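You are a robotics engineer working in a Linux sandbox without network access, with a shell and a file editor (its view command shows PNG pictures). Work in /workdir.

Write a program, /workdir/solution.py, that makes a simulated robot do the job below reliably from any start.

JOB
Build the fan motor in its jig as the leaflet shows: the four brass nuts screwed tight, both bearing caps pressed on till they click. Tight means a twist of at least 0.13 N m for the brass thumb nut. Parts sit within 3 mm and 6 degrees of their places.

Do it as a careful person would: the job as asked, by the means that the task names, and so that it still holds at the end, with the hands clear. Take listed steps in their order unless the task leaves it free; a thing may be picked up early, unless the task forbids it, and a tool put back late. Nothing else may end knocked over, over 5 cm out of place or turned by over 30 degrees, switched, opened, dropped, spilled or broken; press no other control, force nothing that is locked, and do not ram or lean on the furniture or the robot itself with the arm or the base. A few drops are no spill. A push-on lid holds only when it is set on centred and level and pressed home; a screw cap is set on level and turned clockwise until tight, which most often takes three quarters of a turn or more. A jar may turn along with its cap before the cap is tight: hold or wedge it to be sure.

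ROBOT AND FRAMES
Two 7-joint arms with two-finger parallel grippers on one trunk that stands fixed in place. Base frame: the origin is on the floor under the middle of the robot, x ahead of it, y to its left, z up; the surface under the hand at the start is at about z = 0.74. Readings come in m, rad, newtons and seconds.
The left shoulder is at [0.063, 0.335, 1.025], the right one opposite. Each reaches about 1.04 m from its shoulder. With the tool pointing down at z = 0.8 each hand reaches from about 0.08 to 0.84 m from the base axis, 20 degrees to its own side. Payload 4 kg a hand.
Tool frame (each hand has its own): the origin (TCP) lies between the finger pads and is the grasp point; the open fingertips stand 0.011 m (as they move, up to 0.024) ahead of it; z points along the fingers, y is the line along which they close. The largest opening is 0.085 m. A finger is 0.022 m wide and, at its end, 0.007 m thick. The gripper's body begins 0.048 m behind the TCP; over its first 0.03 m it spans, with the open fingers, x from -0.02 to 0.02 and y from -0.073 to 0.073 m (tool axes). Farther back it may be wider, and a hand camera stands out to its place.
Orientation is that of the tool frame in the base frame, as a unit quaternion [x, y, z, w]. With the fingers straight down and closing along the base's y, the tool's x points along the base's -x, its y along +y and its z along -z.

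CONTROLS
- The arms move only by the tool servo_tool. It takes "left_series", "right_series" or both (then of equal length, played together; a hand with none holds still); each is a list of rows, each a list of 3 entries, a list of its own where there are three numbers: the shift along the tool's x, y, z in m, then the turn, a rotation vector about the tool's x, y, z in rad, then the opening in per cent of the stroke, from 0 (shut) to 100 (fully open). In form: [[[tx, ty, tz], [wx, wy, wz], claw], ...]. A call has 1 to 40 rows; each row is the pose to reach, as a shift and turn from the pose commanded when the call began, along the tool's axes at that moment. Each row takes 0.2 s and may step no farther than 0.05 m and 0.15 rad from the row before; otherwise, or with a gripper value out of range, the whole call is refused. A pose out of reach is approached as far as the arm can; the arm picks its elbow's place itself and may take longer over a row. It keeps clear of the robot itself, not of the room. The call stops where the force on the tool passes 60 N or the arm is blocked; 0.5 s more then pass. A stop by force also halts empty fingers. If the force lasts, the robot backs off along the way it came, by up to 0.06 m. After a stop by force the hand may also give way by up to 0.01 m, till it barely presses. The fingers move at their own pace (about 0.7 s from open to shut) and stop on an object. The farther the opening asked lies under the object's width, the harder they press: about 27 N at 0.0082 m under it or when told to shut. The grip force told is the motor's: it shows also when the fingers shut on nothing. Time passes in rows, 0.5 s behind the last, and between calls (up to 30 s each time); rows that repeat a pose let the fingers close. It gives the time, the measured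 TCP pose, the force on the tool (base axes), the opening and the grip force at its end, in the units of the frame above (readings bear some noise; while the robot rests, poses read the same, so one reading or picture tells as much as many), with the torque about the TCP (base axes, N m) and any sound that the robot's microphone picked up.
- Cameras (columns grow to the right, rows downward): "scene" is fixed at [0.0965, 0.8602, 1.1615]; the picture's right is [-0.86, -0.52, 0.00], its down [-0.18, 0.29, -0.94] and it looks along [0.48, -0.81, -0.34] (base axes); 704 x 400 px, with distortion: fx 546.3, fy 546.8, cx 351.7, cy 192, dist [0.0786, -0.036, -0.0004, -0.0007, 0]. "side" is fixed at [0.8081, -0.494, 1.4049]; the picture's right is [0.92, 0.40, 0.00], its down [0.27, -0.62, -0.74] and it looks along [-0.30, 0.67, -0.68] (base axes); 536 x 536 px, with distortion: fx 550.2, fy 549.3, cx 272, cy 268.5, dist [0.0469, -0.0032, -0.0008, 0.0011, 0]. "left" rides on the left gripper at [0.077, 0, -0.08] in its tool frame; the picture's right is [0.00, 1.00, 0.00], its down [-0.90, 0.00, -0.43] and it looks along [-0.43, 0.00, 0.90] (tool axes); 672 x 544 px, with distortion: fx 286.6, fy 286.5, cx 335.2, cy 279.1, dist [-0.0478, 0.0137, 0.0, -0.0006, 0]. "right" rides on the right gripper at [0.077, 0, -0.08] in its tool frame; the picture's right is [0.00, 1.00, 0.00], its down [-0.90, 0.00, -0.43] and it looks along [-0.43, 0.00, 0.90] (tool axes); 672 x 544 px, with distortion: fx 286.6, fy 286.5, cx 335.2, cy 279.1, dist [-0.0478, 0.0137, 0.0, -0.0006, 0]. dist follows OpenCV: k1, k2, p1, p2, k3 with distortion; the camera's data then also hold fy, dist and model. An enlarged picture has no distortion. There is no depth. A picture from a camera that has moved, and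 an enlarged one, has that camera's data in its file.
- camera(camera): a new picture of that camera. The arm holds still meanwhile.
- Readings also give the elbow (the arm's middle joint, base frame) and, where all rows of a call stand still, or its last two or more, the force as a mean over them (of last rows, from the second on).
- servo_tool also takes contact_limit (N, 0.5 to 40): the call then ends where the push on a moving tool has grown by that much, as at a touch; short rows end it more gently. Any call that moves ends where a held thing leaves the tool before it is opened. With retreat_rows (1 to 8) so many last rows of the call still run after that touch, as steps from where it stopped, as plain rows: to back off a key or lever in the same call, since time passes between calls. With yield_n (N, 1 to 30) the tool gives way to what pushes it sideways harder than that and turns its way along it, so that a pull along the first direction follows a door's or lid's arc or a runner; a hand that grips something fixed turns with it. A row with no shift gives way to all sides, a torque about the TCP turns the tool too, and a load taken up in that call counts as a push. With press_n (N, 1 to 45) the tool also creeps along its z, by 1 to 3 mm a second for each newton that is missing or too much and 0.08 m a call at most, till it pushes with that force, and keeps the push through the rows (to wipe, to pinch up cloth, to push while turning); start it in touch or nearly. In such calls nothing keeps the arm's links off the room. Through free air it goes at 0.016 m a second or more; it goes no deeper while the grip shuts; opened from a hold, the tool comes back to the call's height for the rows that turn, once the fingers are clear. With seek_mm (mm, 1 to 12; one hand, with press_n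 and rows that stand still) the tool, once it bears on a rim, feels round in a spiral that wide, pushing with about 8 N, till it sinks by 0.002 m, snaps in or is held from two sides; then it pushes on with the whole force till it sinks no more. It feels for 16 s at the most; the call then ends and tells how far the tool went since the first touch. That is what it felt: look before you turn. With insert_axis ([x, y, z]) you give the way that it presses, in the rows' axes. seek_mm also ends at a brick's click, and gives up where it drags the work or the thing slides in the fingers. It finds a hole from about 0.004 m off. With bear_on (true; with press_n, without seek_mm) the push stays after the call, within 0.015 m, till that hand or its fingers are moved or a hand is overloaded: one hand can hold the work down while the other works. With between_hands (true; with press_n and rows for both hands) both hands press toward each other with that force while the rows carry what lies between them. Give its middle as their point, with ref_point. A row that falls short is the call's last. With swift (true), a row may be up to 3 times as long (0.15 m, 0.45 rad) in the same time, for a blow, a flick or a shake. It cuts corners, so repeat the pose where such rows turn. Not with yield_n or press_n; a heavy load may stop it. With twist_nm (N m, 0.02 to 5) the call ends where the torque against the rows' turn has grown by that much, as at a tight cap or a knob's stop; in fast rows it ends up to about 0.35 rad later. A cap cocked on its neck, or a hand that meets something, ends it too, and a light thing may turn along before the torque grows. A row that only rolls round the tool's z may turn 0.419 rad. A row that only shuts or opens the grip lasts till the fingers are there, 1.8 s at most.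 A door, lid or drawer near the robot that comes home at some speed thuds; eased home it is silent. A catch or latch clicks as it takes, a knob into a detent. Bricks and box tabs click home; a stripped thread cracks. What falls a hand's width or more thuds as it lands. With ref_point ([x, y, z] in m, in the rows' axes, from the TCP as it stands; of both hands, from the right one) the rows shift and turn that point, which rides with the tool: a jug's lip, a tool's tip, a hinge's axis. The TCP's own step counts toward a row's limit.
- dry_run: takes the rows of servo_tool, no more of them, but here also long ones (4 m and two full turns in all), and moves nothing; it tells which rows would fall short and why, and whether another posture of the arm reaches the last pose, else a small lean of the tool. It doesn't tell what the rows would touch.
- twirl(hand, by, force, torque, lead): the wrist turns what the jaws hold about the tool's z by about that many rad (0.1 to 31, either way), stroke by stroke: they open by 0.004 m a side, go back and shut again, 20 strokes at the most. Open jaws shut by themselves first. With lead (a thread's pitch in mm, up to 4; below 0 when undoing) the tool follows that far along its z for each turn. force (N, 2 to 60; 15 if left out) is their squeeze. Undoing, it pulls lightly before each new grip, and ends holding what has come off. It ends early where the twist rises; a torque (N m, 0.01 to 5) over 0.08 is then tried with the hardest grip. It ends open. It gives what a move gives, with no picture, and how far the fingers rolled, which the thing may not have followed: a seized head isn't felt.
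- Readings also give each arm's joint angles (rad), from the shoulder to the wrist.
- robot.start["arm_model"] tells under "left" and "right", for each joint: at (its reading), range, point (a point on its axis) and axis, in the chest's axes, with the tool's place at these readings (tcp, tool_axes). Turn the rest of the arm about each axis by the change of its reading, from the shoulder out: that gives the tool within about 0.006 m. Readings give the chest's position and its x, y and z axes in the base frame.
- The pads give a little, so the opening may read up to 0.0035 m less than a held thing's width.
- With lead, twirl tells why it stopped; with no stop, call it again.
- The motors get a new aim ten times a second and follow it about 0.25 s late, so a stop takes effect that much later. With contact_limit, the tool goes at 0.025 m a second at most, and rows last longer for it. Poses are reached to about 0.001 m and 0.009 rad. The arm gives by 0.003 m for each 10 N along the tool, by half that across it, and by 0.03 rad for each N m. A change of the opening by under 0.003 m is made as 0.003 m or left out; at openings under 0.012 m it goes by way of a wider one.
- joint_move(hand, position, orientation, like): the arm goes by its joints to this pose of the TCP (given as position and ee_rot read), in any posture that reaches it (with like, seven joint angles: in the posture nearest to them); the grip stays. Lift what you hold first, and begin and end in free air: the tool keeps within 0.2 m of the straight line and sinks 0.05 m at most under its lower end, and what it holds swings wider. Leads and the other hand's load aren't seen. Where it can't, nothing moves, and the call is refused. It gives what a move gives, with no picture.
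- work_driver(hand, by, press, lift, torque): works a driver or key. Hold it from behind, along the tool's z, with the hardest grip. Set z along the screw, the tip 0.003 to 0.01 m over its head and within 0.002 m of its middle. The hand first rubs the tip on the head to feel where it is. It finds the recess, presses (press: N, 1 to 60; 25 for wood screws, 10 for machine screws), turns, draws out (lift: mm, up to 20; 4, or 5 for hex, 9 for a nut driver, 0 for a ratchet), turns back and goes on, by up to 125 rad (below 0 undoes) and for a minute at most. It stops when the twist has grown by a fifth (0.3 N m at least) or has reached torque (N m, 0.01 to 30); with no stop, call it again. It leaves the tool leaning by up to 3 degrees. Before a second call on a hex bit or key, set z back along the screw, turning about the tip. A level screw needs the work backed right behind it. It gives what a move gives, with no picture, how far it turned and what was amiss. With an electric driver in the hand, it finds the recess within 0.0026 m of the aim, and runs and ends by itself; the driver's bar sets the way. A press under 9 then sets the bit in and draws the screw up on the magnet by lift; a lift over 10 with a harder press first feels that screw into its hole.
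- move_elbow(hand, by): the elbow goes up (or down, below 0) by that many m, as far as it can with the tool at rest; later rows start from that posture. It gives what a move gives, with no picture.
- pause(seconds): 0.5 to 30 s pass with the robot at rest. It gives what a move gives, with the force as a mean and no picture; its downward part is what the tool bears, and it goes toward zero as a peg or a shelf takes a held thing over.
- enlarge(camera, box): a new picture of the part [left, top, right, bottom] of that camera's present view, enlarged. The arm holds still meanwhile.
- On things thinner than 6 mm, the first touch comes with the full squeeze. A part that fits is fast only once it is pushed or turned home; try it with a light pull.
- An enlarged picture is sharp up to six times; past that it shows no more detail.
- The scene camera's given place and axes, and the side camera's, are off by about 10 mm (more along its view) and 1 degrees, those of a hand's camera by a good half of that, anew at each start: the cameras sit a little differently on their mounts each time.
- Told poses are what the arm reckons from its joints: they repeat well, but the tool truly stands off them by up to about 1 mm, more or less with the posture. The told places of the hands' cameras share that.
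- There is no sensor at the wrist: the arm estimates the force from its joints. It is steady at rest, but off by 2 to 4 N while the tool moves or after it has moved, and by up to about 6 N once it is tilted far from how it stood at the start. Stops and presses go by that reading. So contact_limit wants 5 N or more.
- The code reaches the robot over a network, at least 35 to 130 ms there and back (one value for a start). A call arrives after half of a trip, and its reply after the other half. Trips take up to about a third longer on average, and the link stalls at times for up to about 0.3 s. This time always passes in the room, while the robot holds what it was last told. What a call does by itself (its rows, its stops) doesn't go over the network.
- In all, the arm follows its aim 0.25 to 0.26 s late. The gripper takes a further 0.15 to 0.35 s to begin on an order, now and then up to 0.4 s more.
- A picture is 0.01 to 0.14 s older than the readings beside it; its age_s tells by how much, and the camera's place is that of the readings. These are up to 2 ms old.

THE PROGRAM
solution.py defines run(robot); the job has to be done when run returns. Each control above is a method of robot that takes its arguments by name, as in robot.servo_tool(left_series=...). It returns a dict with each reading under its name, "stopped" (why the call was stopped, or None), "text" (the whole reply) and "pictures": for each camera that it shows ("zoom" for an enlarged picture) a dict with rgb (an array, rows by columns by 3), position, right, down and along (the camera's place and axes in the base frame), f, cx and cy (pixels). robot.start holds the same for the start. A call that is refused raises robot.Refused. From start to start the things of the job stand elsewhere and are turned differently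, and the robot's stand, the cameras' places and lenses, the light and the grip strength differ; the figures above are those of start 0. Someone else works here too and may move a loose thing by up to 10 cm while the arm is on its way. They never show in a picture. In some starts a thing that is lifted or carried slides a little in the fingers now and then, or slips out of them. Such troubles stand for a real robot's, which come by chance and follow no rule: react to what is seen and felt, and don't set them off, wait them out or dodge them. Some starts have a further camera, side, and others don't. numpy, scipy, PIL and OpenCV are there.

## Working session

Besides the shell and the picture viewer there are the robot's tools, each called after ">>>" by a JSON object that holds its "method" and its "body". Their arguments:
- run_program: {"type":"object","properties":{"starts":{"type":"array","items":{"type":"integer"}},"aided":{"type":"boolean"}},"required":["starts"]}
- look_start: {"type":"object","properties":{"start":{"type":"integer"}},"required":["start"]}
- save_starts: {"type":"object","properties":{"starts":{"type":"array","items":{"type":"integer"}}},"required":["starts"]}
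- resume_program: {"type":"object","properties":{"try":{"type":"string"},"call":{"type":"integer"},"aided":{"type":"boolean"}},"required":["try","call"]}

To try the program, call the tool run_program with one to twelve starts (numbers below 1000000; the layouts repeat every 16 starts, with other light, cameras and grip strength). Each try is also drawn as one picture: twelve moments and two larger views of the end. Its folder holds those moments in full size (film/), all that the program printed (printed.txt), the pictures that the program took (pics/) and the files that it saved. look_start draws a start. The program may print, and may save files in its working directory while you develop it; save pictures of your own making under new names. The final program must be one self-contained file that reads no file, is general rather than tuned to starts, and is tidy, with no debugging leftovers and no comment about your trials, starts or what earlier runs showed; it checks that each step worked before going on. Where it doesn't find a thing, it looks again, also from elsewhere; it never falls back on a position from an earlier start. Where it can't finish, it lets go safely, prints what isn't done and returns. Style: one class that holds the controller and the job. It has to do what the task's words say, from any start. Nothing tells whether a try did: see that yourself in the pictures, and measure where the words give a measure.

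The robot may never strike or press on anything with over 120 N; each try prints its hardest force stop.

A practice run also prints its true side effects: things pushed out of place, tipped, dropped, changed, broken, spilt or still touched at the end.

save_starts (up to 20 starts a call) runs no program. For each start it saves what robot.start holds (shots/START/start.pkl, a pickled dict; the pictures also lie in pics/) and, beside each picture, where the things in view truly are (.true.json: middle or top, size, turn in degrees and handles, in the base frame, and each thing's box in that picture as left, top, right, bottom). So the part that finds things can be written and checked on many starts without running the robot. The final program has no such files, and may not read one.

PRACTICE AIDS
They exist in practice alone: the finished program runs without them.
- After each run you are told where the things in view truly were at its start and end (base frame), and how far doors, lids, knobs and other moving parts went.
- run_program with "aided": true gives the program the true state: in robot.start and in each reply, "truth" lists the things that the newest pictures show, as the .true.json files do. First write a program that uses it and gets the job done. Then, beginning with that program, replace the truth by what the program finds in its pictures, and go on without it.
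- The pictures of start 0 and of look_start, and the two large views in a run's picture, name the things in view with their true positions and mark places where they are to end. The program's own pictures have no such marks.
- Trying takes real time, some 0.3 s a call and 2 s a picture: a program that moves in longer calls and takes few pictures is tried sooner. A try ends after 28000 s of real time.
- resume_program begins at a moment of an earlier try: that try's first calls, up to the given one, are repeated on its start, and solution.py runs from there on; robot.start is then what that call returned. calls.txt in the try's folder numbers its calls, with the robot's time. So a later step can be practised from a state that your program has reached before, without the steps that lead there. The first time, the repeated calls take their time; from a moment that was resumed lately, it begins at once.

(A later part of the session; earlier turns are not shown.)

```bash
cd /workdir && cat src/20_vision.py src/30_setup.py
```

```text
    # ------------------------------------------------------------------ pictures

    @staticmethod
    def camera_pose(picture):
        axes = np.array([picture["right"], picture["down"], picture["along"]]).T
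        return frame(1e3 * np.array(picture["position"]), Rotation.from_matrix(axes).as_rotvec())

    def enlarge(self, hand, box):
        reply = self.robot.enlarge(camera=hand, box=[int(round(edge)) for edge in box])
        return self.make_view(hand, reply["pictures"]["zoom"])

    def make_view(self, hand, picture):
        arm = self.arms[hand]
        told = shifted(self.camera_pose(picture), -arm.bias)
        rgb = np.asarray(picture["rgb"], np.float32)
        return Record(hand=hand, rgb=rgb, told=told, pose=told @ arm.correction,
                      tool=told @ inv(arm.mount), read=self.tool(hand), width=self.width(hand),
                      f=picture["f"], centre=np.array([picture["cx"], picture["cy"]]),
                      slopes=self.slopes(rgb), copies={})

    def shoot(self, hand, points, margin):
        """An enlarged picture that just holds the points, with a margin round them."""
        arm = self.arms[hand]
        size = np.array(arm.lens["rgb"].shape[1::-1], float)
        local = apply(inv(self.tool(hand) @ arm.mount @ arm.correction), np.atleast_2d(points))
        depth = np.maximum(local[:, 2:], 20)
        rays = np.vstack([local[:, :2] - margin, local[:, :2] + margin]) / np.vstack([depth] * 2)
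        bend = 1 + arm.lens["dist"][0] * np.minimum((rays ** 2).sum(1, keepdims=True), 1)
        pixels = np.clip(arm.lens["f"] * rays * bend + [arm.lens["cx"], arm.lens["cy"]], 0, size)
        half = size / 2 * np.clip((np.ptp(pixels, axis=0) / size).max(), 1 / 6, 1)
        middle = np.clip((pixels.min(0) + pixels.max(0)) / 2, half, size - half)
        return self.enlarge(hand, np.r_[middle - half, middle + half])

    @staticmethod
    def project(view, points):
        axes, eye = view.pose[:3, :3].T, view.pose[:3, 3:]
        local = axes @ points.reshape(-1, 3).T - axes @ eye
        pixels = local[:2] * (view.f / np.maximum(local[2], 1)) + view.centre[:, None]
        return pixels.T.reshape(points.shape[:-1] + (2,))

    @staticmethod
    def on_plane(view, pixels, z):
        rays = (np.asarray(pixels, float) - view.centre) / view.f
        rays = np.concatenate([rays, np.ones_like(rays[..., :1])], -1) @ view.pose[:3, :3].T
        return view.pose[:3, 3] + rays * (z - view.pose[2, 3]) / np.minimum(rays[..., 2:], -0.2)

    @staticmethod
    def slopes(rgb):
        smooth = cv2.GaussianBlur(rgb, (0, 0), 0.7)
        return cv2.Scharr(smooth, -1, 1, 0) / 32, cv2.Scharr(smooth, -1, 0, 1) / 32

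    @staticmethod
    def edge_field(slopes):
        """Each pixel's edge direction as a doubled angle, weighted by a saturating contrast."""
        gx, gy = slopes
        xx, yy, xy = (np.einsum("ijk,ijk->ij", *pair) for pair in ((gx, gx), (gy, gy), (gx, gy)))
        contrast = np.sqrt(xx + yy) + 1e-3
        return np.dstack([xx - yy, 2 * xy]) / (contrast * (contrast + 8))[..., None]

    # ------------------------------------------------------------------ edge models

    @staticmethod
    def surface(kind, points):
        """The height of a shape's upper surface over points of its own frame."""
        radii, heights = np.array(PROFILES[kind], float).T
        x, y = abs(points[..., 0]), abs(points[..., 1])
        radius = np.sqrt(x * x + y * y)
        z = np.interp(radius, radii + 1e-6 * np.arange(len(radii)), heights, left=-np.inf,
                      right=heights[-1] if kind in ANGULAR else -np.inf)
        if kind == "stator":
            z = z + 2 * np.sqrt(np.maximum(25 - (radius - 27.5) ** 2, 0))
        if kind == "jig":
            z = z + 11 * (np.minimum(x, y) < 18) * (abs(np.maximum(x, y) - 45.5) < 5)
        length, width = JIG_HALF if kind == "jig" else (HALF_SIDE, HALF_SIDE)
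        return np.where((x <= length) & (y <= width), z, -np.inf)

    @staticmethod
    def outline(kind, eye):
        """All edges of a shape, with the flanks of its cylinders as seen from `eye`."""
        def turned(profile, centre=(0, 0)):
            found = [arc(radius, z, centre) for radius, z in profile if radius > 0]
            offset = eye[:2] - centre
            for (radius, top), (below, foot) in zip(profile, profile[1:]):
                if radius == below and top > foot and norm(offset) > 1.5 * radius:
                    for side in (-1, 1):
                        a = np.arctan2(*offset[::-1]) + side * np.arccos(radius / norm(offset))
                        xy = centre + radius * np.array([np.cos(a), np.sin(a)])
                        found.append(line([*xy, foot], [*xy, top], max(1.5, (top - foot) / 25)))
            return found

        profile = PROFILES[kind]
        edges, top = turned(profile), profile[-1][1]
        if kind == "shaft":
            del edges[2]
        elif kind == "jig":
            x, y = JIG_HALF
            edges += [arc(3.85, screw[2], screw[:2]) for screw in JIG_SCREWS] * 2
            edges += repeated([line((x, 8 - y, top), (x, y - 8, top), 4),
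                               line((8 - x, y, top), (x - 8, y, top), 4)], 2)
            edges += repeated([line((d, -16, 27), (d, 16, 27)) for d in (40.5, 50.5)], 4)
        elif kind in SQUARE:
            edges += repeated([line((HALF_SIDE, -32, top), (HALF_SIDE, 32, top), 2),
                               line((HALF_SIDE, 32, top), (32, HALF_SIDE, top), 2)], 4)
            if kind == "studded bell":
                for stud in STUDS:
                    edges += [arc(1.6, 80, stud)] + turned([(2.4, 70), (2.4, 33)], stud)[2:]
            else:
                edges += [arc(3, top, stud) for stud in STUDS] * 2
            if kind != "stator":
                floor = np.interp(25, *np.transpose(profile))
                edges += repeated([arc(r, floor, start=-0.17, span=0.34) for r in (22.5, 27.5)], 8)
        return np.vstack(edges)

    def drums(self, kind):
        return DRUMS.get(kind, [(self.radius(kind), 0, self.height(kind))])

    def upturned(self, kind):
        """The move that turns a part end over end where it is."""
        return frame(self.height(kind) * UP, (np.pi, 0, 0))

    def silhouette(self, kind, eye):
        """The edges that set a lying part off against its background."""
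        facing, edges, drums, centres = np.arctan2(eye[1], eye[0]), [], self.drums(kind), [(0, 0)]
        if kind in SQUARE:
            (half, foot, top), *drums = drums
            side = [(half, -32, foot), (half, 32, foot), (half, 32, top), (half, -32, top)]
            edges = repeated([line(a, b) for a, b in zip(side, side[1:] + side)], 4)
        if kind == "studded bell":
            drums, centres = [(2.4, 31, 79)], STUDS
        for (radius, foot, top), centre in product(drums, centres):
            for z, shown in ((foot, eye[2] < foot), (top, eye[2] > top)):
                edges.append(arc(radius, z, centre, facing + np.pi * shown - 1.1, 2.2))
            for a in (facing - QUARTER, facing + QUARTER):
                xy = centre + radius * np.array([np.cos(a), np.sin(a)])
                edges.append(line((*xy, foot + 1), (*xy, top - 1), (top - foot) / 16))
        return np.vstack(edges)

    def visible_edges(self, view, kind, pose, screens=()):
        """The shape's edges that neither itself, the fingers nor the `screens` hide."""
        if kind == "fingers":
            edges = np.vstack([line(*ends, 1.5) for ends in FINGER_EDGES])
            return np.vstack([edges, edges * [1, -1, 1, 1, -1, 1]])
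        eye = view.pose[:3, 3]
        if on_side(pose) and kind not in SQUARE:
            edges = self.silhouette(kind, apply(inv(pose), eye))
        else:
            face, turn = kind, np.eye(4)
            if apply(inv(pose), eye)[2] < 0:
                face, turn = UNDERSIDES.get(kind, kind), self.upturned(kind)
            edges = moved(turn, self.outline(face, apply(inv(pose @ turn), eye)))
            screens = [(face, pose @ turn), *screens]
            if kind in SQUARE and abs(pose[2, 2]) < 0.95:
                squareness = unit(eye - self.middle(kind, pose)) @ pose[:3, 2]
                thinning = int(0.6 / (squareness ** 2 + 0.06)) or 1
                edges = np.vstack([edges[::thinning], self.silhouette(kind, apply(inv(pose), eye))])
        points = apply(pose, edges[:, :3])
        pixels = self.project(view, points)
        seen = ((pixels > 3) & (pixels < np.array(view.rgb.shape[1::-1]) - 4)).all(1)
        rays = points[:, None] + unit(eye - points)[:, None] * np.geomspace(0.3, 110, 30)[:, None]
        for other, place in screens:
            if (kind, other) == ("shaft", "rotor"):
                continue
            local = apply(inv(place), rays)
            seen &= ~((local[..., 2] > OVERHANGS.get(other, 0))
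                      & (local[..., 2] < self.surface(other, local) - 0.02)).any(1)
        local, eye = apply(inv(view.tool), points), apply(inv(view.tool), eye)
        for x in (11.5, 0, -11.5):
            share = (eye[0] - x) / np.maximum(eye[0] - local[:, :1], 1e-3)
            _, y, z = (eye + share * (local - eye)).T
            seen &= ~((share[:, 0] < 1) & (z < self.fingertip(view.width) + 0.5)
                      & (abs(abs(y) - view.width / 2 - 8) < 8))
        return edges[seen]

    @staticmethod
    def fingertip(opening):
        """How far the fingertips stand ahead of the TCP; they swing on links."""
        return np.sqrt(57.0 ** 2 - (opening / 2 - 5) ** 2) - 32.6

    def edge_pixels(self, view, pose, edges):
        pixels = self.project(view, apply(pose, edges[:, :3]))
        along = unit(self.project(view, apply(pose, edges[:, :3] + 0.1 * edges[:, 3:])) - pixels)
        return pixels, np.c_[-along[:, 1], along[:, 0]]

    @staticmethod
    def scale(view, point):
        """Pixels per millimetre at a point."""
        return view.f / max((point - view.pose[:3, 3]) @ view.pose[:3, 2], 20)

    def search(self, view, kind, guesses, span, screens=()):
        """The best match among the guessed poses, each shifted level by up to `span`."""
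        scale = self.scale(view, guesses[0][:3, 3])
        step = max(span / 20, 1.2 / scale)
        field = cv2.GaussianBlur(self.edge_field(view.slopes), (0, 0), 0.5 * step * scale)
        shifts = lattice(step * np.arange(-int(span / step), int(span / step) + 1))[:, None]
        best, found = -np.inf, guesses[0]
        for guess in guesses:
            edges = self.visible_edges(view, kind, guess, screens)
            edges = edges[::int(len(edges) / min(300, 220 * scale)) + 1]
            if len(edges) < 12:
                continue
            nx, ny = self.edge_pixels(view, guess, edges)[1].T
            met = sample(field, self.project(view, apply(guess, edges[:, :3]) + shifts))
            scores = (met[..., 0] * (nx * nx - ny * ny) + met[..., 1] * 2 * nx * ny).mean(1)
            if scores.max() > best:
                best, found = scores.max(), shifted(guess, shifts[scores.argmax(), 0])
        return found

    @staticmethod
    def match(slopes, pixels, normals, reach):
        """For each model edge: the offset to the picture's edge beside it, and a weight."""
        ticks = np.arange(-2 * np.ceil(reach) - 1, 2 * np.ceil(reach) + 2) / 2
        places = pixels[:, None] + ticks[:, None] * normals[:, None]
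        gx, gy = (sample(slope, places) for slope in slopes)
        nx, ny = normals[:, None, :1], normals[:, None, 1:]
        across, along = norm(gx * nx + gy * ny, axis=2), norm(gx * ny - gy * nx, axis=2)
        across = ndimage.gaussian_filter1d(across, 0.8, axis=1, mode="nearest")
        before, here, after = across[:, :-2], across[:, 1:-1], across[:, 2:]
        peak = (here >= before) & (here > after) & (here > 1.5) & (here > 1.5 * along[:, 1:-1])
        merit = peak * here / (here + 8)
        pick = np.arange(len(pixels)), (merit / (1 + (1.5 * ticks[1:-1] / reach) ** 2)).argmax(1)
        nudge = 0.25 * (after - before)[pick] / np.maximum((2 * here - before - after)[pick], 1e-6)
        return ticks[1:-1][pick[1]] + np.clip(nudge, -0.5, 0.5), merit[pick]

    def refine(self, view, kind, pose, slack, screens=()):
        """Fits the pose to the edges in the view; gives it with the share of edges found.

        `slack` says how far the pose may be off: in level place, height, tilt and yaw.
        """
        level, height, tilt, yaw = slack
        firmness = (np.array([level, level, height, tilt, tilt, yaw]) + 1e-7) ** -2
        pivot = apply(pose, (0, 0, max(z for _, z in PROFILES[kind]) / 2))
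        start, change = pose, np.zeros(6)
        for reach in (5, 3.5, 2.5, 2, 1.5, 1.5):
            edges = self.visible_edges(view, kind, pose, screens)
            if len(edges) < 12:
                return pose, 0.0
            pixels, normals = self.edge_pixels(view, pose, edges)
            offset, weight = self.match(view.slopes, pixels, normals, reach)
            support = np.mean((weight > 0) & (abs(offset) < 1.2))
            points = apply(pose, edges[:, :3])
            motions = [*np.eye(3), *(np.cross(axis, points - pivot) for axis in np.eye(3))]
            slope = np.array([((self.project(view, points + 1e-3 * motion) - pixels)
                               * normals).sum(1) * 1e3 for motion in motions])
            weighted = slope * 0.3 * weight / (1 + (2.5 * offset / reach) ** 2)
            change = change + np.linalg.solve(weighted @ slope.T + np.diag(firmness),
                                              weighted @ offset - firmness * change)
            pose = frame(pivot + change[:3], change[3:]) @ frame(-pivot) @ start
        return pose, support

    # ------------------------------------------------------------------ jig and calibration

    def plan_view(self, view, z, cell):
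        """The view redrawn on the level plane at height z, with each cell's place."""
        height, width = view.rgb.shape[:2]
        corners = self.on_plane(view, [[0, 0], [width, 0], [0, height], [width, height]], z)
        low = np.maximum(corners.min(0)[:2], view.pose[:2, 3] - 450)
        high = np.minimum(corners.max(0)[:2], view.pose[:2, 3] + 450)
        x, y = np.meshgrid(*(np.arange(a, b, cell) for a, b in zip(low, high)))
        places = np.dstack([x, y, np.full_like(x, z)])
        blur = max(0.4 * cell * self.scale(view, corners.mean(0)), 0.1)
        return sample(cv2.GaussianBlur(view.rgb, (0, 0), blur), self.project(view, places)), places

    @staticmethod
    def correlate(field, edges, cell):
        """How well level edges match a plan view's edge field, for each place of their origin."""
        half = int(np.abs(edges[:, :2]).max() / cell) + 2
        columns, rows = np.rint(edges[:, :2] / cell).astype(int).T + half
        tx, ty = edges[:, 3], edges[:, 4]
        score = 0
        for channel, weights in enumerate((ty * ty - tx * tx, -2 * tx * ty)):
            kernel = np.zeros((2 * half + 1, 2 * half + 1), np.float32)
            np.add.at(kernel, (rows, columns), weights / len(edges))
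            score = score + cv2.filter2D(field[..., channel], -1, kernel,
                                         borderType=cv2.BORDER_CONSTANT)
        return score

    @staticmethod
    def peaks(score, apart, count):
        cells = np.argwhere((score == ndimage.maximum_filter(score, apart)) & (score > 0))
        return [tuple(cell) for cell in cells[np.argsort(-score[tuple(cells.T)])[:count]]]

    def spot_jig(self, view, bench):
        """The jig's pose in a wide view, with the share of its edges found."""
        rgb, places = self.plan_view(view, bench + 16, 2.0)
        red, green, blue = np.moveaxis(rgb, 2, 0)
        brown = ((red > 1.12 * green) & (green < 1.7 * blue + 10)).astype(np.float32)
        mat = (green > 1.05 * red).astype(np.float32)
        score = (cv2.blur(brown, (55, 55)) - 0.5).clip(0) * cv2.blur(mat, (95, 95))
        fits = [(None, 0.0)]
        for cell in self.peaks(score, 50, 3):
            guesses = [upright(self.on_plane(view, self.project(view, places[cell]), z + 16)
                               - 16 * UP, yaw)
                       for yaw in np.radians(np.arange(-90, 90, 3)) for z in (bench - 6, bench + 6)]
            pose = self.search(view, "jig", guesses, 30)
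            fits.append(self.refine(view, "jig", pose, (10, 15, 0.01, 0.1)))
        return max(fits, key=lambda fit: fit[1])

    def reconcile(self, hand, views):
        """Takes out the small offset between the camera's told places and the tool's readings."""
        arm = self.arms[hand]
        axes = np.vstack([np.c_[view.read[:3, :3], np.eye(3)] for view in views])
        levers = np.concatenate([(view.told - view.read)[:3, 3] for view in views])
        fit = np.linalg.solve(axes.T @ axes + np.diag([0, 0, 0, 0.05, 0.05, 0.05]), axes.T @ levers)
        turns = Rotation.from_matrix([(inv(view.read) @ view.told)[:3, :3] for view in views])
        arm.mount, arm.bias = frame(fit[:3], turns.mean().as_rotvec()), arm.bias + fit[3:]
        for view in views:
            view.told = shifted(view.told, -fit[3:])
        self.note("mount", hand, fit)  # DEV

    def sight(self, view, kind, guess):
        """Finds the jig or the fingers with a camera whose place is only roughly known."""
        ray = unit(guess[:3, 3] - view.pose[:3, 3])
        guesses = [shifted(guess, depth * ray) @ frame(turn=yaw * UP)
                   for depth in range(-21, 22, 3) for yaw in (-0.025, 0, 0.025)]
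        pose = self.search(view, kind, guesses, 28)
        for picture in (self.coarser(view, 0.5), view):
            pose, support = self.refine(picture, kind, pose, (10, 10, 0.03, 0.05))
        self.note("  sight", kind, support)  # DEV
        return pose if support > 0.65 else None

    def calibrate(self, hand, views, fingers):
        """Finds how the hand's camera truly sits, from views of the jig and one of the fingers."""
        self.reconcile(hand, views)
        arm, marks = self.arms[hand], np.vstack([JIG_SCREWS, (0, 0, 16)])
        tool = self.sight(fingers, "fingers", fingers.tool)
        seen = [(view, self.project(view, apply(pose, marks))) for view in views
                if (pose := self.sight(view, "jig", self.jig)) is not None]
        if len(seen) < 4 or tool is None:
            return False

        def misfit(x):
            correction, jig = frame(x[:3], x[3:6]), upright(x[6:9], x[9])
            gap = arm.mount @ correction @ inv(fingers.pose) @ tool
            errors = [30 * gap[:3, 3], 100 * Rotation.from_matrix(gap[:3, :3]).as_rotvec()]
            for view, pixels in seen:
                view.pose = view.told @ correction
                errors.append(0.5 * (self.project(view, apply(jig, marks)) - pixels).ravel())
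            return np.concatenate(errors)

        fit = least_squares(misfit, np.r_[np.zeros(6), self.jig[:3, 3], yaw_of(self.jig)],
                            x_scale="jac")
        arm.correction, arm.jig = frame(fit.x[:3], fit.x[3:6]), upright(fit.x[6:9], fit.x[9])
        self.note("calib", hand, len(seen), fit.x[:3], 1e3 * fit.x[3:6], fit.x[6:9], 1e3 * fit.x[9], fit.fun[3:6] * 2, fit.fun.std())  # DEV
        return fit.fun.std() < 1.5

    def vantage(self, hand, point, heading, lean, height, slant):
        """A pose `height` over the point from which the camera sees it `slant` off the vertical.

        Where that is out of reach, the nearest pose toward the shoulder.
        """
        pose = tool_frame(point + height * UP, heading, lean)
        eye = (pose @ self.arms[hand].mount)[:3, 3] - point
        wanted = eye[2] * np.tan(slant) * np.array([np.cos(heading), np.sin(heading)])
        pose = self.within_reach(hand, shifted(pose, np.r_[wanted - eye[:2], 0]))
        if lean > -0.3 and (self.bend(hand, pose) < 0.35 or self.stretch(hand, pose) < 300):
            return self.vantage(hand, point, heading, lean - 0.05, height, slant + 0.04)
        return pose

    def within_reach(self, hand, pose):
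        inward = unit((self.arms[hand].shoulder - apply(pose, (0, 0, -WRIST))) * [1, 1, 0])
        for _ in range(150):
            if self.stretch(hand, pose) < REACH:
                break
            pose = shifted(pose, 3 * inward)
        return pose

    def rest_pose(self, hand):
        side = HANDS[hand]
        return tool_frame((490, side * 520, self.bench + 280), side * 0.4)

    def move_both(self, goals):
        self.play({hand: self.pace(self.sweep(hand, goal), 45) + [goal]
                   for hand, goal in goals.items()})

    def find_jig(self):
        for x, y in ((560, 200), (680, 200), (440, 200), (560, 350)):
            self.move_both({hand: tool_frame((x, side * y, self.bench + 300), 0, 0.3)
                            for hand, side in HANDS.items()})
            fits = [self.spot_jig(self.enlarge(hand, (0, 0, 672, 544)), self.bench)
                    for hand in HANDS]
            pose, support = max(fits, key=lambda fit: fit[1])
            if support > 0.7:
                self.jig = upright(pose[:3, 3], yaw_of(pose))
                return
        raise RuntimeError("the jig was not found")

    def circle(self, hand, points, height):
        """Pictures of the points from six directions."""
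        middle, views = points.mean(0), []
        outward = self.bearing_from_shoulder(hand, middle)
        for twist, lean, slant in ((0, 0.7, -0.5), (-0.7, 0.3, 0.05), (-1.6, 0, 0.1), (0, 0, 0.3),
                                   (1.6, 0, 0.35), (0.7, 0.35, -0.3)):
            self.travel(hand, self.vantage(hand, middle, outward + twist, lean, height, slant), 85)
            views.append(self.shoot(hand, points, 20))
        return views

    def calibrate_hands(self):
        for hand, other in (("left", "right"), ("right", "left")):
            self.move_both({other: self.rest_pose(other)})
            views = []
            for height in (165, 190):
                views += self.circle(hand, apply(self.jig, JIG_SCREWS), height)
                fingers = self.shoot(hand, apply(self.tool(hand), [(0, -50, 0), (0, 50, 0)]), 25)
                if self.calibrate(hand, views, fingers):
                    break
            else:
                raise RuntimeError(f"the {hand} camera could not be calibrated")
            self.jig = self.arms[hand].jig
        self.bench = np.mean([arm.jig[2, 3] for arm in self.arms.values()])

    def scan(self, shift=(0, 0)):
        """Enlarged pictures of the bench all round the jig, taken by both hands."""
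        views = []
        for ahead in (-130, 130):
            goals = {}
            for hand, side in HANDS.items():
                spot = np.r_[self.jig[:2, 3] + shift + (ahead, side * 200), self.bench]
                goals[hand] = self.vantage(hand, spot, 0, 0.35, 300, 0.1)
            self.move_both(goals)
            views += [self.enlarge(hand, (left, 100, left + 300, 343))
                      for hand in HANDS for left in (60, 312)]
        return views
```

```bash
cd /workdir && cat src/40_find.py src/50_plan.py src/60_handle.py
```

```text
    # ------------------------------------------------------------------ finding the parts

    @staticmethod
    def is_mat(rgb):
        red, green, blue = np.moveaxis(rgb, -1, 0)
        return (green > 1.04 * red + 1) & (green > 0.98 * blue) & (blue > 0.7 * red)

    def has_colour(self, view, kind, rgb, shaded):
        """Which pixels have the part's colour, once the light's cast is taken out."""
        hsv = cv2.cvtColor(np.float32([rgb / self.arms[view.hand].mat * MAT_TINT]),
                           cv2.COLOR_RGB2HSV)[0]
        hsv[:, 0] = wrap(hsv[:, 0], 360)
        low, high = np.transpose(LOOKS[kind][2:])
        return ((low <= hsv) & (hsv <= high))[:, :2 if shaded else 3].all(1)

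    def colour_fits(self, view, kind, pose, shaded=False):
        """Whether the part's top shows its colour; in the shade, brightness does not count."""
        z, radii = LOOKS[kind][:2]
        radius = {"studded bell": 35, "front bell": 33, "rotor": 13}.get(kind, np.mean(radii))
        if on_side(pose) and kind != "stator":
            radius, z = 0.55 * self.radius(kind), np.mean(self.drums(kind)[0][1:])
        rgb = sample(view.rgb, self.project(view, apply(pose, arc(radius, z)[:, :3])))
        return self.has_colour(view, kind, np.median(rgb, axis=0, keepdims=True), shaded)[0]

    def detect(self, view, kinds):
        """Every place in the view where a part of these kinds seems to stand on the bench."""
        cell, level = 0.6, self.bench + 10
        rgb, places = self.plan_view(view, level, cell)
        field, sightings = self.edge_field(self.slopes(rgb)), []
        screens = self.screens()
        for kind in kinds:
            z, radii = LOOKS[kind][:2]
            growth = (view.pose[2, 3] - level) / (view.pose[2, 3] - self.bench - z)
            score = self.correlate(field, np.vstack([arc(growth * r, 0) for r in radii]), cell)
            for peak in self.peaks(score, 21, 4 if kind in LARGE else 10):
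                top = self.on_plane(view, self.project(view, places[peak]), self.bench + z)
                pose = upright(top - z * UP)
                if score[peak] < 0.2 or not self.colour_fits(view, kind, pose):
                    continue
                if kind in SQUARE:
                    turns = [pose @ frame(turn=a * UP) for a in np.arange(0, QUARTER, 0.06)]
                    pose = self.search(view, kind, turns, 3)
                pose, support = self.refine(view, kind, pose, (2, 0.5, 0, 0.05), screens)
                rim = self.project(view, apply(pose, arc(radii[-1], z)[:, :3]))
                shown = (sample(np.ones(view.rgb.shape[:2], np.float32), rim) == 1).mean()
                merit = support * score[peak]
                if support > 0.6 and shown > 0.7 and merit > (0.2 if kind in LARGE else 0.31):
                    sightings.append(Record(kind=kind, pose=pose, merit=merit))
        return sightings

    def register(self, views):
        """Brings the list of loose parts up to date with what the views show."""
        kinds = sorted({step.kind for step in STEPS[self.done:]})
        parts = [part for view in views for part in self.detect(view, kinds)]
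        parts.sort(key=lambda part: (part.kind not in LARGE, -part.merit))
        for seen in parts: self.note("  seen", seen.kind, seen.pose[:2, 3], seen.merit)  # DEV
        parts, self.loose = parts + self.loose, []
        for part in parts:
            if all(norm(part.pose[:2, 3] - other.pose[:2, 3]) > self.radius(other.kind) + 5
                   for other in self.loose + self.motor()):
                self.loose.append(part)

    @staticmethod
    def radius(kind):
        if kind == "jig":
            return JIG_HALF[0]
        return HALF_SIDE if kind in SQUARE else PROFILES[kind][-1][0]

    @staticmethod
    def height(kind):
        return {"studded bell": 80, "stator": 36}.get(kind, max(z for _, z in PROFILES[kind]))

    def map_scenery(self, views):
        """Takes whatever is neither mat nor part for an obstacle; the leaflet leans away."""
        cell = 4.0
        x, y = np.meshgrid(np.arange(-340, 400, cell), np.arange(-560, 560, cell))
        places = np.dstack([x, y, 0 * x]) + (*self.jig[:2, 3], self.bench)
        free, taken = np.zeros((2,) + x.shape, bool)
        for view in views:
            mat = self.is_mat(cv2.GaussianBlur(view.rgb, (0, 0), 1.5)).astype(np.float32)
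            other = 1 - mat
            for thing in self.motor() + self.loose:
                points = self.hull(thing.kind)
                pixels = self.project(view, apply(thing.pose, np.r_[points, points * [1, 1, 0]]))
                shape = cv2.convexHull(pixels.clip(-5e3, 5e3).astype(np.int32))
                cv2.fillConvexPoly(other, shape, 0)
            free |= sample(mat, self.project(view, places)) > 0.5
            taken |= sample(other, self.project(view, places)) > 0.5
        taken = ndimage.binary_opening(taken & ~free, np.ones((3, 3)))
        slope = 1.75 * cell * ndimage.distance_transform_edt(~free)
        inland = cell * ndimage.distance_transform_edt(ndimage.binary_fill_holes(free)) > 50
        self.mat = places[free & inland][::3]
        places[..., 2] += np.where(x > 100, slope.clip(0, 260), np.minimum(4 * slope, 48))
        self.scenery = places[taken]

    def survey(self, shift=(0, 0)):
        views = self.scan(shift)
        for hand, arm in self.arms.items():
            pixels = np.vstack([view.rgb[::4, ::4] for view in views if view.hand == hand])
            arm.mat = np.median(pixels[self.is_mat(pixels)], axis=0)
        self.register(views)
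        self.map_scenery(views)

    # ------------------------------------------------------------------ room to move

    def seat(self, step, turn=0.0):
        """The pose of a step's part in the motor, which has a little play in the jig."""
        return self.jig @ self.stack @ upright(step.place, turn)

    def motor(self, built=None):
        """The jig and the parts that are fitted so far."""
        return [Record(kind="jig", pose=self.jig)] + [
            Record(kind=step.kind, pose=self.seat(step)) for step in STEPS[:built or self.done]]

    def screens(self):
        """The jig and the square parts in it, which may hide a loose part."""
        return [(thing.kind, thing.pose) for thing in self.motor() if thing.kind in ANGULAR]

    def hull(self, kind):
        """Points on the top and the edges of a shape."""
        top = lattice(np.arange(-68, 69, 4.0))
        top[:, 2] = self.surface(kind, top)
        return np.vstack([top[top[:, 2] > 0], self.outline(kind, np.array([1e3, 0, 0]))[::2, :3]])

    def obstacles(self, but=None, built=None):
        """Points on all that stands about; the loose rotor tips easily and gets a wider berth."""
        clouds = [self.scenery, self.bumps]
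        for thing in self.motor(built) + self.loose:
            points = self.hull(thing.kind)
            if thing.kind == "rotor" and any(thing is part for part in self.loose):
                points += 4 * unit(points * [1, 1, 0])
            if thing is not but:
                clouds.append(apply(thing.pose, points))
        return np.vstack(clouds)

    def clearances(self, points, pose, opening, hollow=True):
        """How far the points keep from each section of the hand, from the pads to the camera."""
        pad, tip = opening / 2, self.fingertip(opening)
        back, front, inner, outer, end = np.array([
            (-11, 11, pad, pad + 7.3, tip), (-8, 8, pad, pad + 13.3, tip - 6),
            (-19.5, 19.5, pad, pad + 13, tip - 36), (-14, 14, pad, pad + 30, tip - 40),
            (-14, 14, 15, min(pad + 43, 74), tip - 55), (-14, 14, 0, min(pad + 56, 74), -48),
            (-38, 38, 0, 38, -85), (-55, 98, 0, 16, -80)]).T[..., None]
        x, y, z = apply(inv(pose), points[norm(points[:, :2] - pose[:2, 3], axis=1) < 125]).T
        gaps = [back - x, x - front, hollow * inner - abs(y), abs(y) - outer, z - end]
        return np.maximum.reduce(gaps).min(axis=1, initial=50)

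    @staticmethod
    def crowding(room):
        return (np.maximum(7 - room, 0) ** 2).sum() / 16 + 20 * (room.min() < 0)

    def tip_corners(self, width):
        """The outer corners of the fingertips round a part of this width, in the tool's frame."""
        return np.c_[CORNERS * [11, width / 2 + GAP + 7], np.full(4, self.fingertip(width))]

    def headroom(self, points, kind, pose):
        """How far a carried part keeps from the points and from the bench."""
        size = self.radius(kind) * (1.31 if kind in SQUARE else 1)
        lows = apply(pose, np.outer((0, 0.4, 1), self.height(kind) * UP))[:, None]
        lows[..., 2] -= size * np.sin(tilt_of(pose))
        gaps = np.maximum(norm((points - lows)[..., :2], axis=2) - size, (lows - points)[..., 2])
        return min(gaps.min(), lows[..., 2].min() - self.bench - 5)

    def grip(self, kind, lean, aside=0):
        """The tool's pose in the frame of a part that it takes with this lean."""
        width, height = GRIPS[kind]
        offset = aside or min(25 * np.tan(lean), 12 if kind in SQUARE else 6)
        crossing = (height + (11 - offset) * np.sin(lean)) * UP
        return tool_frame(crossing, 0, lean) @ frame((offset, 0, -self.fingertip(width)))

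    def stance(self, hand, kind, pose, grip, points, gap, rise):
        """The best way round to hold a part at this pose, with a cost for crowding."""
        middle = apply(pose, (0, 0, min(self.height(kind), 50)))
        points = points[(norm(points[:, :2] - middle[:2], axis=1) < 140)
                        & (points[:, 2] > pose[2, 3] + min(GRIPS[kind][1], 14) - 0.5)]
        best = Record(cost=np.inf)
        for turn in np.arange(0, 6.28, QUARTER if kind in SQUARE else QUARTER / 8):
            turned = pose @ frame(turn=turn * UP)
            tool = turned @ grip
            if not (self.reaches(hand, tool) and self.reaches(hand, shifted(tool, rise * UP))):
                continue
            room = self.clearances(points, tool, min(GRIPS[kind][0] + 2 * gap, 85))
            ray = unit((tool @ self.arms[hand].mount)[:3, 3] + 25 * UP - middle)
            along = (points - middle) @ ray
            hidden = ((along > 25) & (norm(np.cross(points - middle, ray), axis=1) < 9)).any()
            cost = self.crowding(room) + 2 * hidden + 0.2 * self.twist(hand, tool) ** 2
            if cost < best.cost:
                best = Record(cost=cost, pose=turned)
                best.room = room.min()  # DEV
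        return best

    def plan(self, part, goal, rise, built=None):
        """Chooses the hand and the grip with which to bring a loose part to the goal."""
        points, best = self.obstacles(part, built), Record(cost=np.inf, part=part)
        leans = (0, 0.05, 0.1, 0.15, 0.21, 0.28, 0.36, 0.45, 0.55, 0.65)
        for (lean, aside), hand in product([*product(leans, [0]), *product(leans[:7], (-5, 5))],
                                           HANDS):
            cost = 20 * lean + 1.5 * abs(aside)
            if cost < best.cost:
                grip = self.grip(part.kind, lean, aside)
                pick = self.stance(hand, part.kind, part.pose, grip, points, GAP, 50)
                place = self.stance(hand, part.kind, goal, grip, points, 2, rise)
                cost += pick.cost + place.cost
            if cost < best.cost:
                best = Record(cost=cost, part=part, hand=hand, lean=lean, grip=grip,
                              width=GRIPS[part.kind][0], pose=pick.pose, goal=place.pose)
                best.room = pick.room  # DEV
        return best

    def travel(self, hand, goal, opening=None):
        """Takes the hand to the goal, or as low over it as is clear, passing over all things.

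        A part is carried low, and the fingers go to a new opening only once they are clear.
        """
        arm, points, margin = self.arms[hand], self.obstacles(), 15
        widths = {self.width(hand), opening or self.width(hand)}

        def room(pose):
            gap = min(self.clearances(points, pose, width, hollow=False).min() for width in widths)
            if self.held:
                gap = min(gap, self.headroom(points, self.held.kind, pose @ self.held.pose))
            return gap

        way, floor = self.sweep(hand, goal), []
        for pose in way:
            z = min(arm.aim[2, 3], goal[2, 3])
            while (gap := room(at_height(pose, z))) < margin:
                z += max(margin - gap, 4)
            floor.append(z)
        floor[0], floor[-1] = max(floor[0], arm.aim[2, 3]), max(floor[-1], goal[2, 3])
        along = np.array([norm(pose[:2, 3] - goal[:2, 3]) for pose in way])
        crest = np.minimum(np.maximum.accumulate(floor), np.maximum.accumulate(floor[::-1])[::-1])
        crest = (crest - 1.5 * abs(along - along[:, None])).max(axis=1)
        if not self.held:
            crest = np.maximum(crest, [pose[2, 3] for pose in way])
        path = [self.within_reach(hand, at_height(pose, z))
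                for pose, z in zip(way + [goal], [*crest, floor[-1]])]
        if floor[0] > arm.aim[2, 3] + 1:
            self.move(hand, self.within_reach(hand, at_height(arm.aim, floor[0])), step=30)
        arm.opening = opening or arm.opening
        if self.move(hand, *path, step=30 if self.held else 40, hold=1)["stopped"]:
            raise RuntimeError(f"the {hand} hand was stopped on its way")

    # ------------------------------------------------------------------ close looks

    def span(self, kind, pose):
        """Points that frame a shape in a picture."""
        size, top = self.radius(kind), self.height(kind)
        return apply(pose, [(*size * corner, z) for corner in CORNERS for z in (0, top)])

    def coarser(self, view, factor, plain=False):
        """A smaller copy of the view; a plain one shows colour alone, free of shadow and shine."""
        if factor == 1 and not plain:
            return view
        if (factor, plain) not in view.copies:
            rgb = cv2.resize(view.rgb, None, fx=factor, fy=factor, interpolation=cv2.INTER_AREA)
            if plain:
                rgb = cv2.GaussianBlur(rgb, (0, 0), 0.7) + 5
                rgb *= 600 / rgb.mean(2, keepdims=True)
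            view.copies[factor, plain] = Record(**dict(
                vars(view), rgb=rgb, slopes=self.slopes(rgb), copies={}, f=view.f * factor,
                centre=(view.centre + 0.5) * factor - 0.5))
        return view.copies[factor, plain]

    def locate(self, view, kind, guesses, span, slack=(2, 0.5, 0, 0.03), screens=None):
        """Finds a shape near the guessed poses, allowing for what hides it."""
        if screens is None:
            screens = [(thing.kind, thing.pose) for thing in self.motor()
                       if norm((thing.pose - guesses[0])[:3, 3]) > 4 or thing.kind != kind]
            if self.held:
                screens.append((self.held.kind, view.tool @ self.held.pose))
        if kind == "nut":   # its knurl has to blur into a plain rim
            view = self.coarser(view, min(1.5 / self.scale(view, guesses[0][:3, 3]), 1))
        pose = self.search(view, kind, guesses, span, screens)
        pose, support = self.refine(view, kind, pose, slack, screens)
        self.note("  locate", kind, pose[:3, 3] - guesses[0][:3, 3], 1e3 * wrap(yaw_of(pose) - yaw_of(guesses[0])), support)  # DEV
        return pose, support

    def housing(self):
        """The uppermost of the square parts in the jig, or the empty jig."""
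        return [thing for thing in self.motor() if thing.kind in ANGULAR][-1]

    def sight_motor(self, view):
        """Brings the motor's place in the jig, and that of its shaft's end, up to date."""
        housing = self.housing()
        turns = [housing.pose @ frame(turn=a * UP) for a in (0, -0.02, 0.02, -0.04, 0.04, -0.06)]
        pose, support = self.locate(view, housing.kind, turns, 4)
        if support < 0.4:
            return False
        self.stack = at_height(inv(self.jig) @ pose, 0)
        if any(thing.kind == "rotor" for thing in self.motor()):
            upright_end = self.jig @ self.stack @ frame(SHAFT_END * UP)
            pose, support = self.locate(view, "shaft", [upright_end], 4, (2, 0.1, 0, 0))
            if support > 0.55:
                self.sway = (pose - upright_end)[:3, 3] * [1, 1, 0]
        return True

    def gauge(self, view, play):
        """Measures how the held part sits in the fingers; gives how far it has slid down.

        For a small part a slide looks much like a level shift, so only shifts up to `play` count
        as such.
        """
        held = self.held
        guess, soft = view.tool @ held.pose, held.kind == "felt ring"
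        squash = np.diag([1, min((view.width + 0.6) / GRIPS[held.kind][0], 1) if soft else 1, 1, 1])
        guesses = [shifted(guess, -slide * UP) @ squash for slide in np.arange(-6, 15, 1.5)]
        tilt = {"rotor": 0.006}.get(held.kind, 0.02 * (held.kind in SQUARE))
        pose, support = self.locate(view, held.kind, guesses, 1.3, (2, 1.5, tilt, 0.05), screens=())
        if support < (0.45 if soft else 0.35):
            raise RuntimeError(f"the {held.kind} does not sit right in the fingers")
        pose = pose @ inv(squash)
        shift = (pose - guess)[:3, 3]
        if held.kind not in LARGE:
            ray = apply(pose, 0.8 * self.height(held.kind) * UP) - view.pose[:3, 3]
            shift, ahead = shift - ray * shift[2] / ray[2], guess[:3, 0]
            if abs(shift @ ahead) > play:
                shift = shift - ray * (shift @ ahead) / (ray @ ahead)
            pose = shifted(guess, shift)
        self.note("  gauge", held.kind, (inv(guess) @ pose)[:3, 3], 1e3 * Rotation.from_matrix((inv(guess) @ pose)[:3, :3]).as_rotvec(), support)  # DEV
        held.pose = inv(view.tool) @ pose
        return -shift[2]

    # ------------------------------------------------------------------ taking and putting down

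    def park(self, hand):
        if norm((self.rest_pose(hand) - self.tool(hand))[:3, 3]) > 5:
            self.travel(hand, self.rest_pose(hand))

    def engage(self, hand):
        """Makes this the working hand, with its elbow up and the other one out of the way."""
        self.park(*set(HANDS) - {hand})
        self.hand, self.jig = hand, self.arms[hand].jig
        if abs(self.joints(hand)[4]) > 0.5:
            self.travel(hand, self.arms[hand].aim)
            self.command("move_elbow", hand=hand, by=0.3)
            self.arms[hand].aim = self.tool(hand)

    def look_again(self, plan, guess, hover):
        """Brings the open fingers over a part and finds it once more from close by."""
        hand, kind = plan.hand, plan.part.kind
        above = self.vantage(hand, guess[:3, 3], yaw_of(hover), plan.lean, 130, 0.1)
        for lookout in (hover, above):
            self.travel(hand, lookout, opening=plan.width + 2 * GAP)
            view = self.shoot(hand, self.span(kind, guess), 20)
            if askew(guess):    # it has only just been seen from all round
                pose, support = self.home_in(view, kind, [guess], 8, 0.1, self.screens())
                self.note("  close look", self.middle(kind, pose) - self.middle(kind, guess), support)  # DEV
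                return pose if support > 0.6 else guess
            pose, support = self.locate(view, kind, [guess], 8)
            if support > 0.5:
                if lookout is above:
                    self.travel(hand, hover)
                return pose
        self.forget(kind, guess)
        raise RuntimeError(f"the {kind} is no longer where it was seen")

    def approach(self, plan):
        """Lowers the open fingers round a part; gives how it then stands between them."""
        if plan.cost == np.inf:
            raise RuntimeError(f"the {plan.part.kind} is out of reach")
        hand, kind, arm = plan.hand, plan.part.kind, self.arms[plan.hand]
        self.note("PICK", kind, hand, plan.lean, plan.cost, plan.pose[:3, 3], tilt_of(plan.pose), plan.room)  # DEV
        self.engage(hand)
        self.last_kind, self.last_seen = kind, plan.pose[:3, 3]
        guess = shifted(plan.pose, (self.jig[2, 3] - self.bench) * UP)
        tool, top = guess @ plan.grip, apply(guess, self.rims(kind))[:, 2].max()
        way = (UP - tool[2, 1] * tool[:3, 1]) / (1 - tool[2, 1] ** 2)
        hover = shifted(tool, (top + 20 - apply(tool, self.tip_corners(plan.width))[:, 2].min()) * way)
        pose = self.look_again(plan, guess, hover)
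        tool = pose @ plan.grip
        self.move(hand, self.within_reach(hand, shifted(tool, (arm.aim - tool)[2, 3] * way)))
        self.move(hand, tool, step=5, contact_limit=TOUCH)
        short = (self.tool(hand) - tool)[:3, 3]
        if norm(short) > 3:
            self.bumps = np.r_[self.bumps, apply(self.tool(hand), self.tip_corners(plan.width - 7))]
            raise RuntimeError(f"the fingers did not get round the {kind}")
        return Record(kind=kind, origin=pose, pose=inv(shifted(tool, short * UP)) @ pose)

    def take(self, plan):
        part, hand = self.approach(plan), plan.hand
        if part.kind == "felt ring":
            self.pinch(hand, plan.width)
        else:
            self.set_grip(hand, 0)
            if abs(self.width(hand) + 0.4 - plan.width) > 1.5:
                raise RuntimeError(f"the fingers missed the {part.kind}")
        self.note("  gripped", part.kind, self.width(hand), self.squeeze(hand))  # DEV
        self.forget(part.kind, plan.pose)
        self.held, part.width = part, self.width(hand)

    def lift(self):
        """Lifts the held part a little; gives a picture of it in the fingers."""
        hand, held = self.hand, self.held
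        self.move(hand, shifted(self.arms[hand].aim, 12 * UP), step=6, hold=1)
        return self.shoot(hand, self.span(held.kind, self.tool(hand) @ held.pose), 20)

    def pick(self, plan):
        self.take(plan)
        if self.gauge(self.lift(), 1.6) > (20 if plan.part.kind == "rotor" else 2.5):
            raise RuntimeError(f"the {plan.part.kind} slid in the fingers as it was lifted")

    def carry(self, *poses, **options):
        """Moves the held part through these poses; gives its height over the last one."""
        self.move(self.hand, *(pose @ inv(self.held.pose) for pose in poses), **options)
        return (self.tool(self.hand) @ self.held.pose - poses[-1])[2, 3]

    def release(self):
        self.held = None
        self.set_grip(self.hand, self.width(self.hand) + 6)
        self.move(self.hand, shifted(self.arms[self.hand].aim, 16 * UP), step=6, hold=1)

    def free_spot(self, kind, hands=HANDS):
        """A pose on the bare mat, with room round it, that these hands reach easily."""
        places = self.mat[:, :2]
        room = cKDTree(self.obstacles()[:, :2]).query(places)[0]
        far = np.max([norm(places - self.arms[hand].shoulder[:2], axis=1) for hand in hands], 0)
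        cost = (norm(places - (500, 0), axis=1) + 4 * np.maximum(far - 640, 0)
                + 20 * np.maximum(1.3 * self.radius(kind) + 32 - room, 0)
                + 20 * np.maximum(120 - norm(places - self.jig[:2, 3], axis=1), 0))
        return upright(self.mat[cost.argmin()])

    def best_turn(self, goal, rise, grip):
        """The goal of the held part, turned so that the hand has the most room there."""
        stance = self.stance(self.hand, self.held.kind, goal, grip, self.obstacles(), GAP, rise)
        if stance.cost == np.inf:
            raise RuntimeError(f"the hand cannot bring the {self.held.kind} there")
        return stance.pose

    def set_down(self, pose):
        held, self.last_seen = self.held, pose[:3, 3]
        self.note("SET DOWN", held.kind, pose[:3, 3])  # DEV
        if norm((self.tool(self.hand) @ held.pose - pose)[:2, 3]) > 3:
            self.travel(self.hand, shifted(pose, 15 * UP) @ inv(held.pose))
        self.carry(shifted(pose, -0.7 * UP), step=3, contact_limit=TOUCH)
        self.release()
        self.loose.insert(0, Record(kind=held.kind, pose=pose))
```

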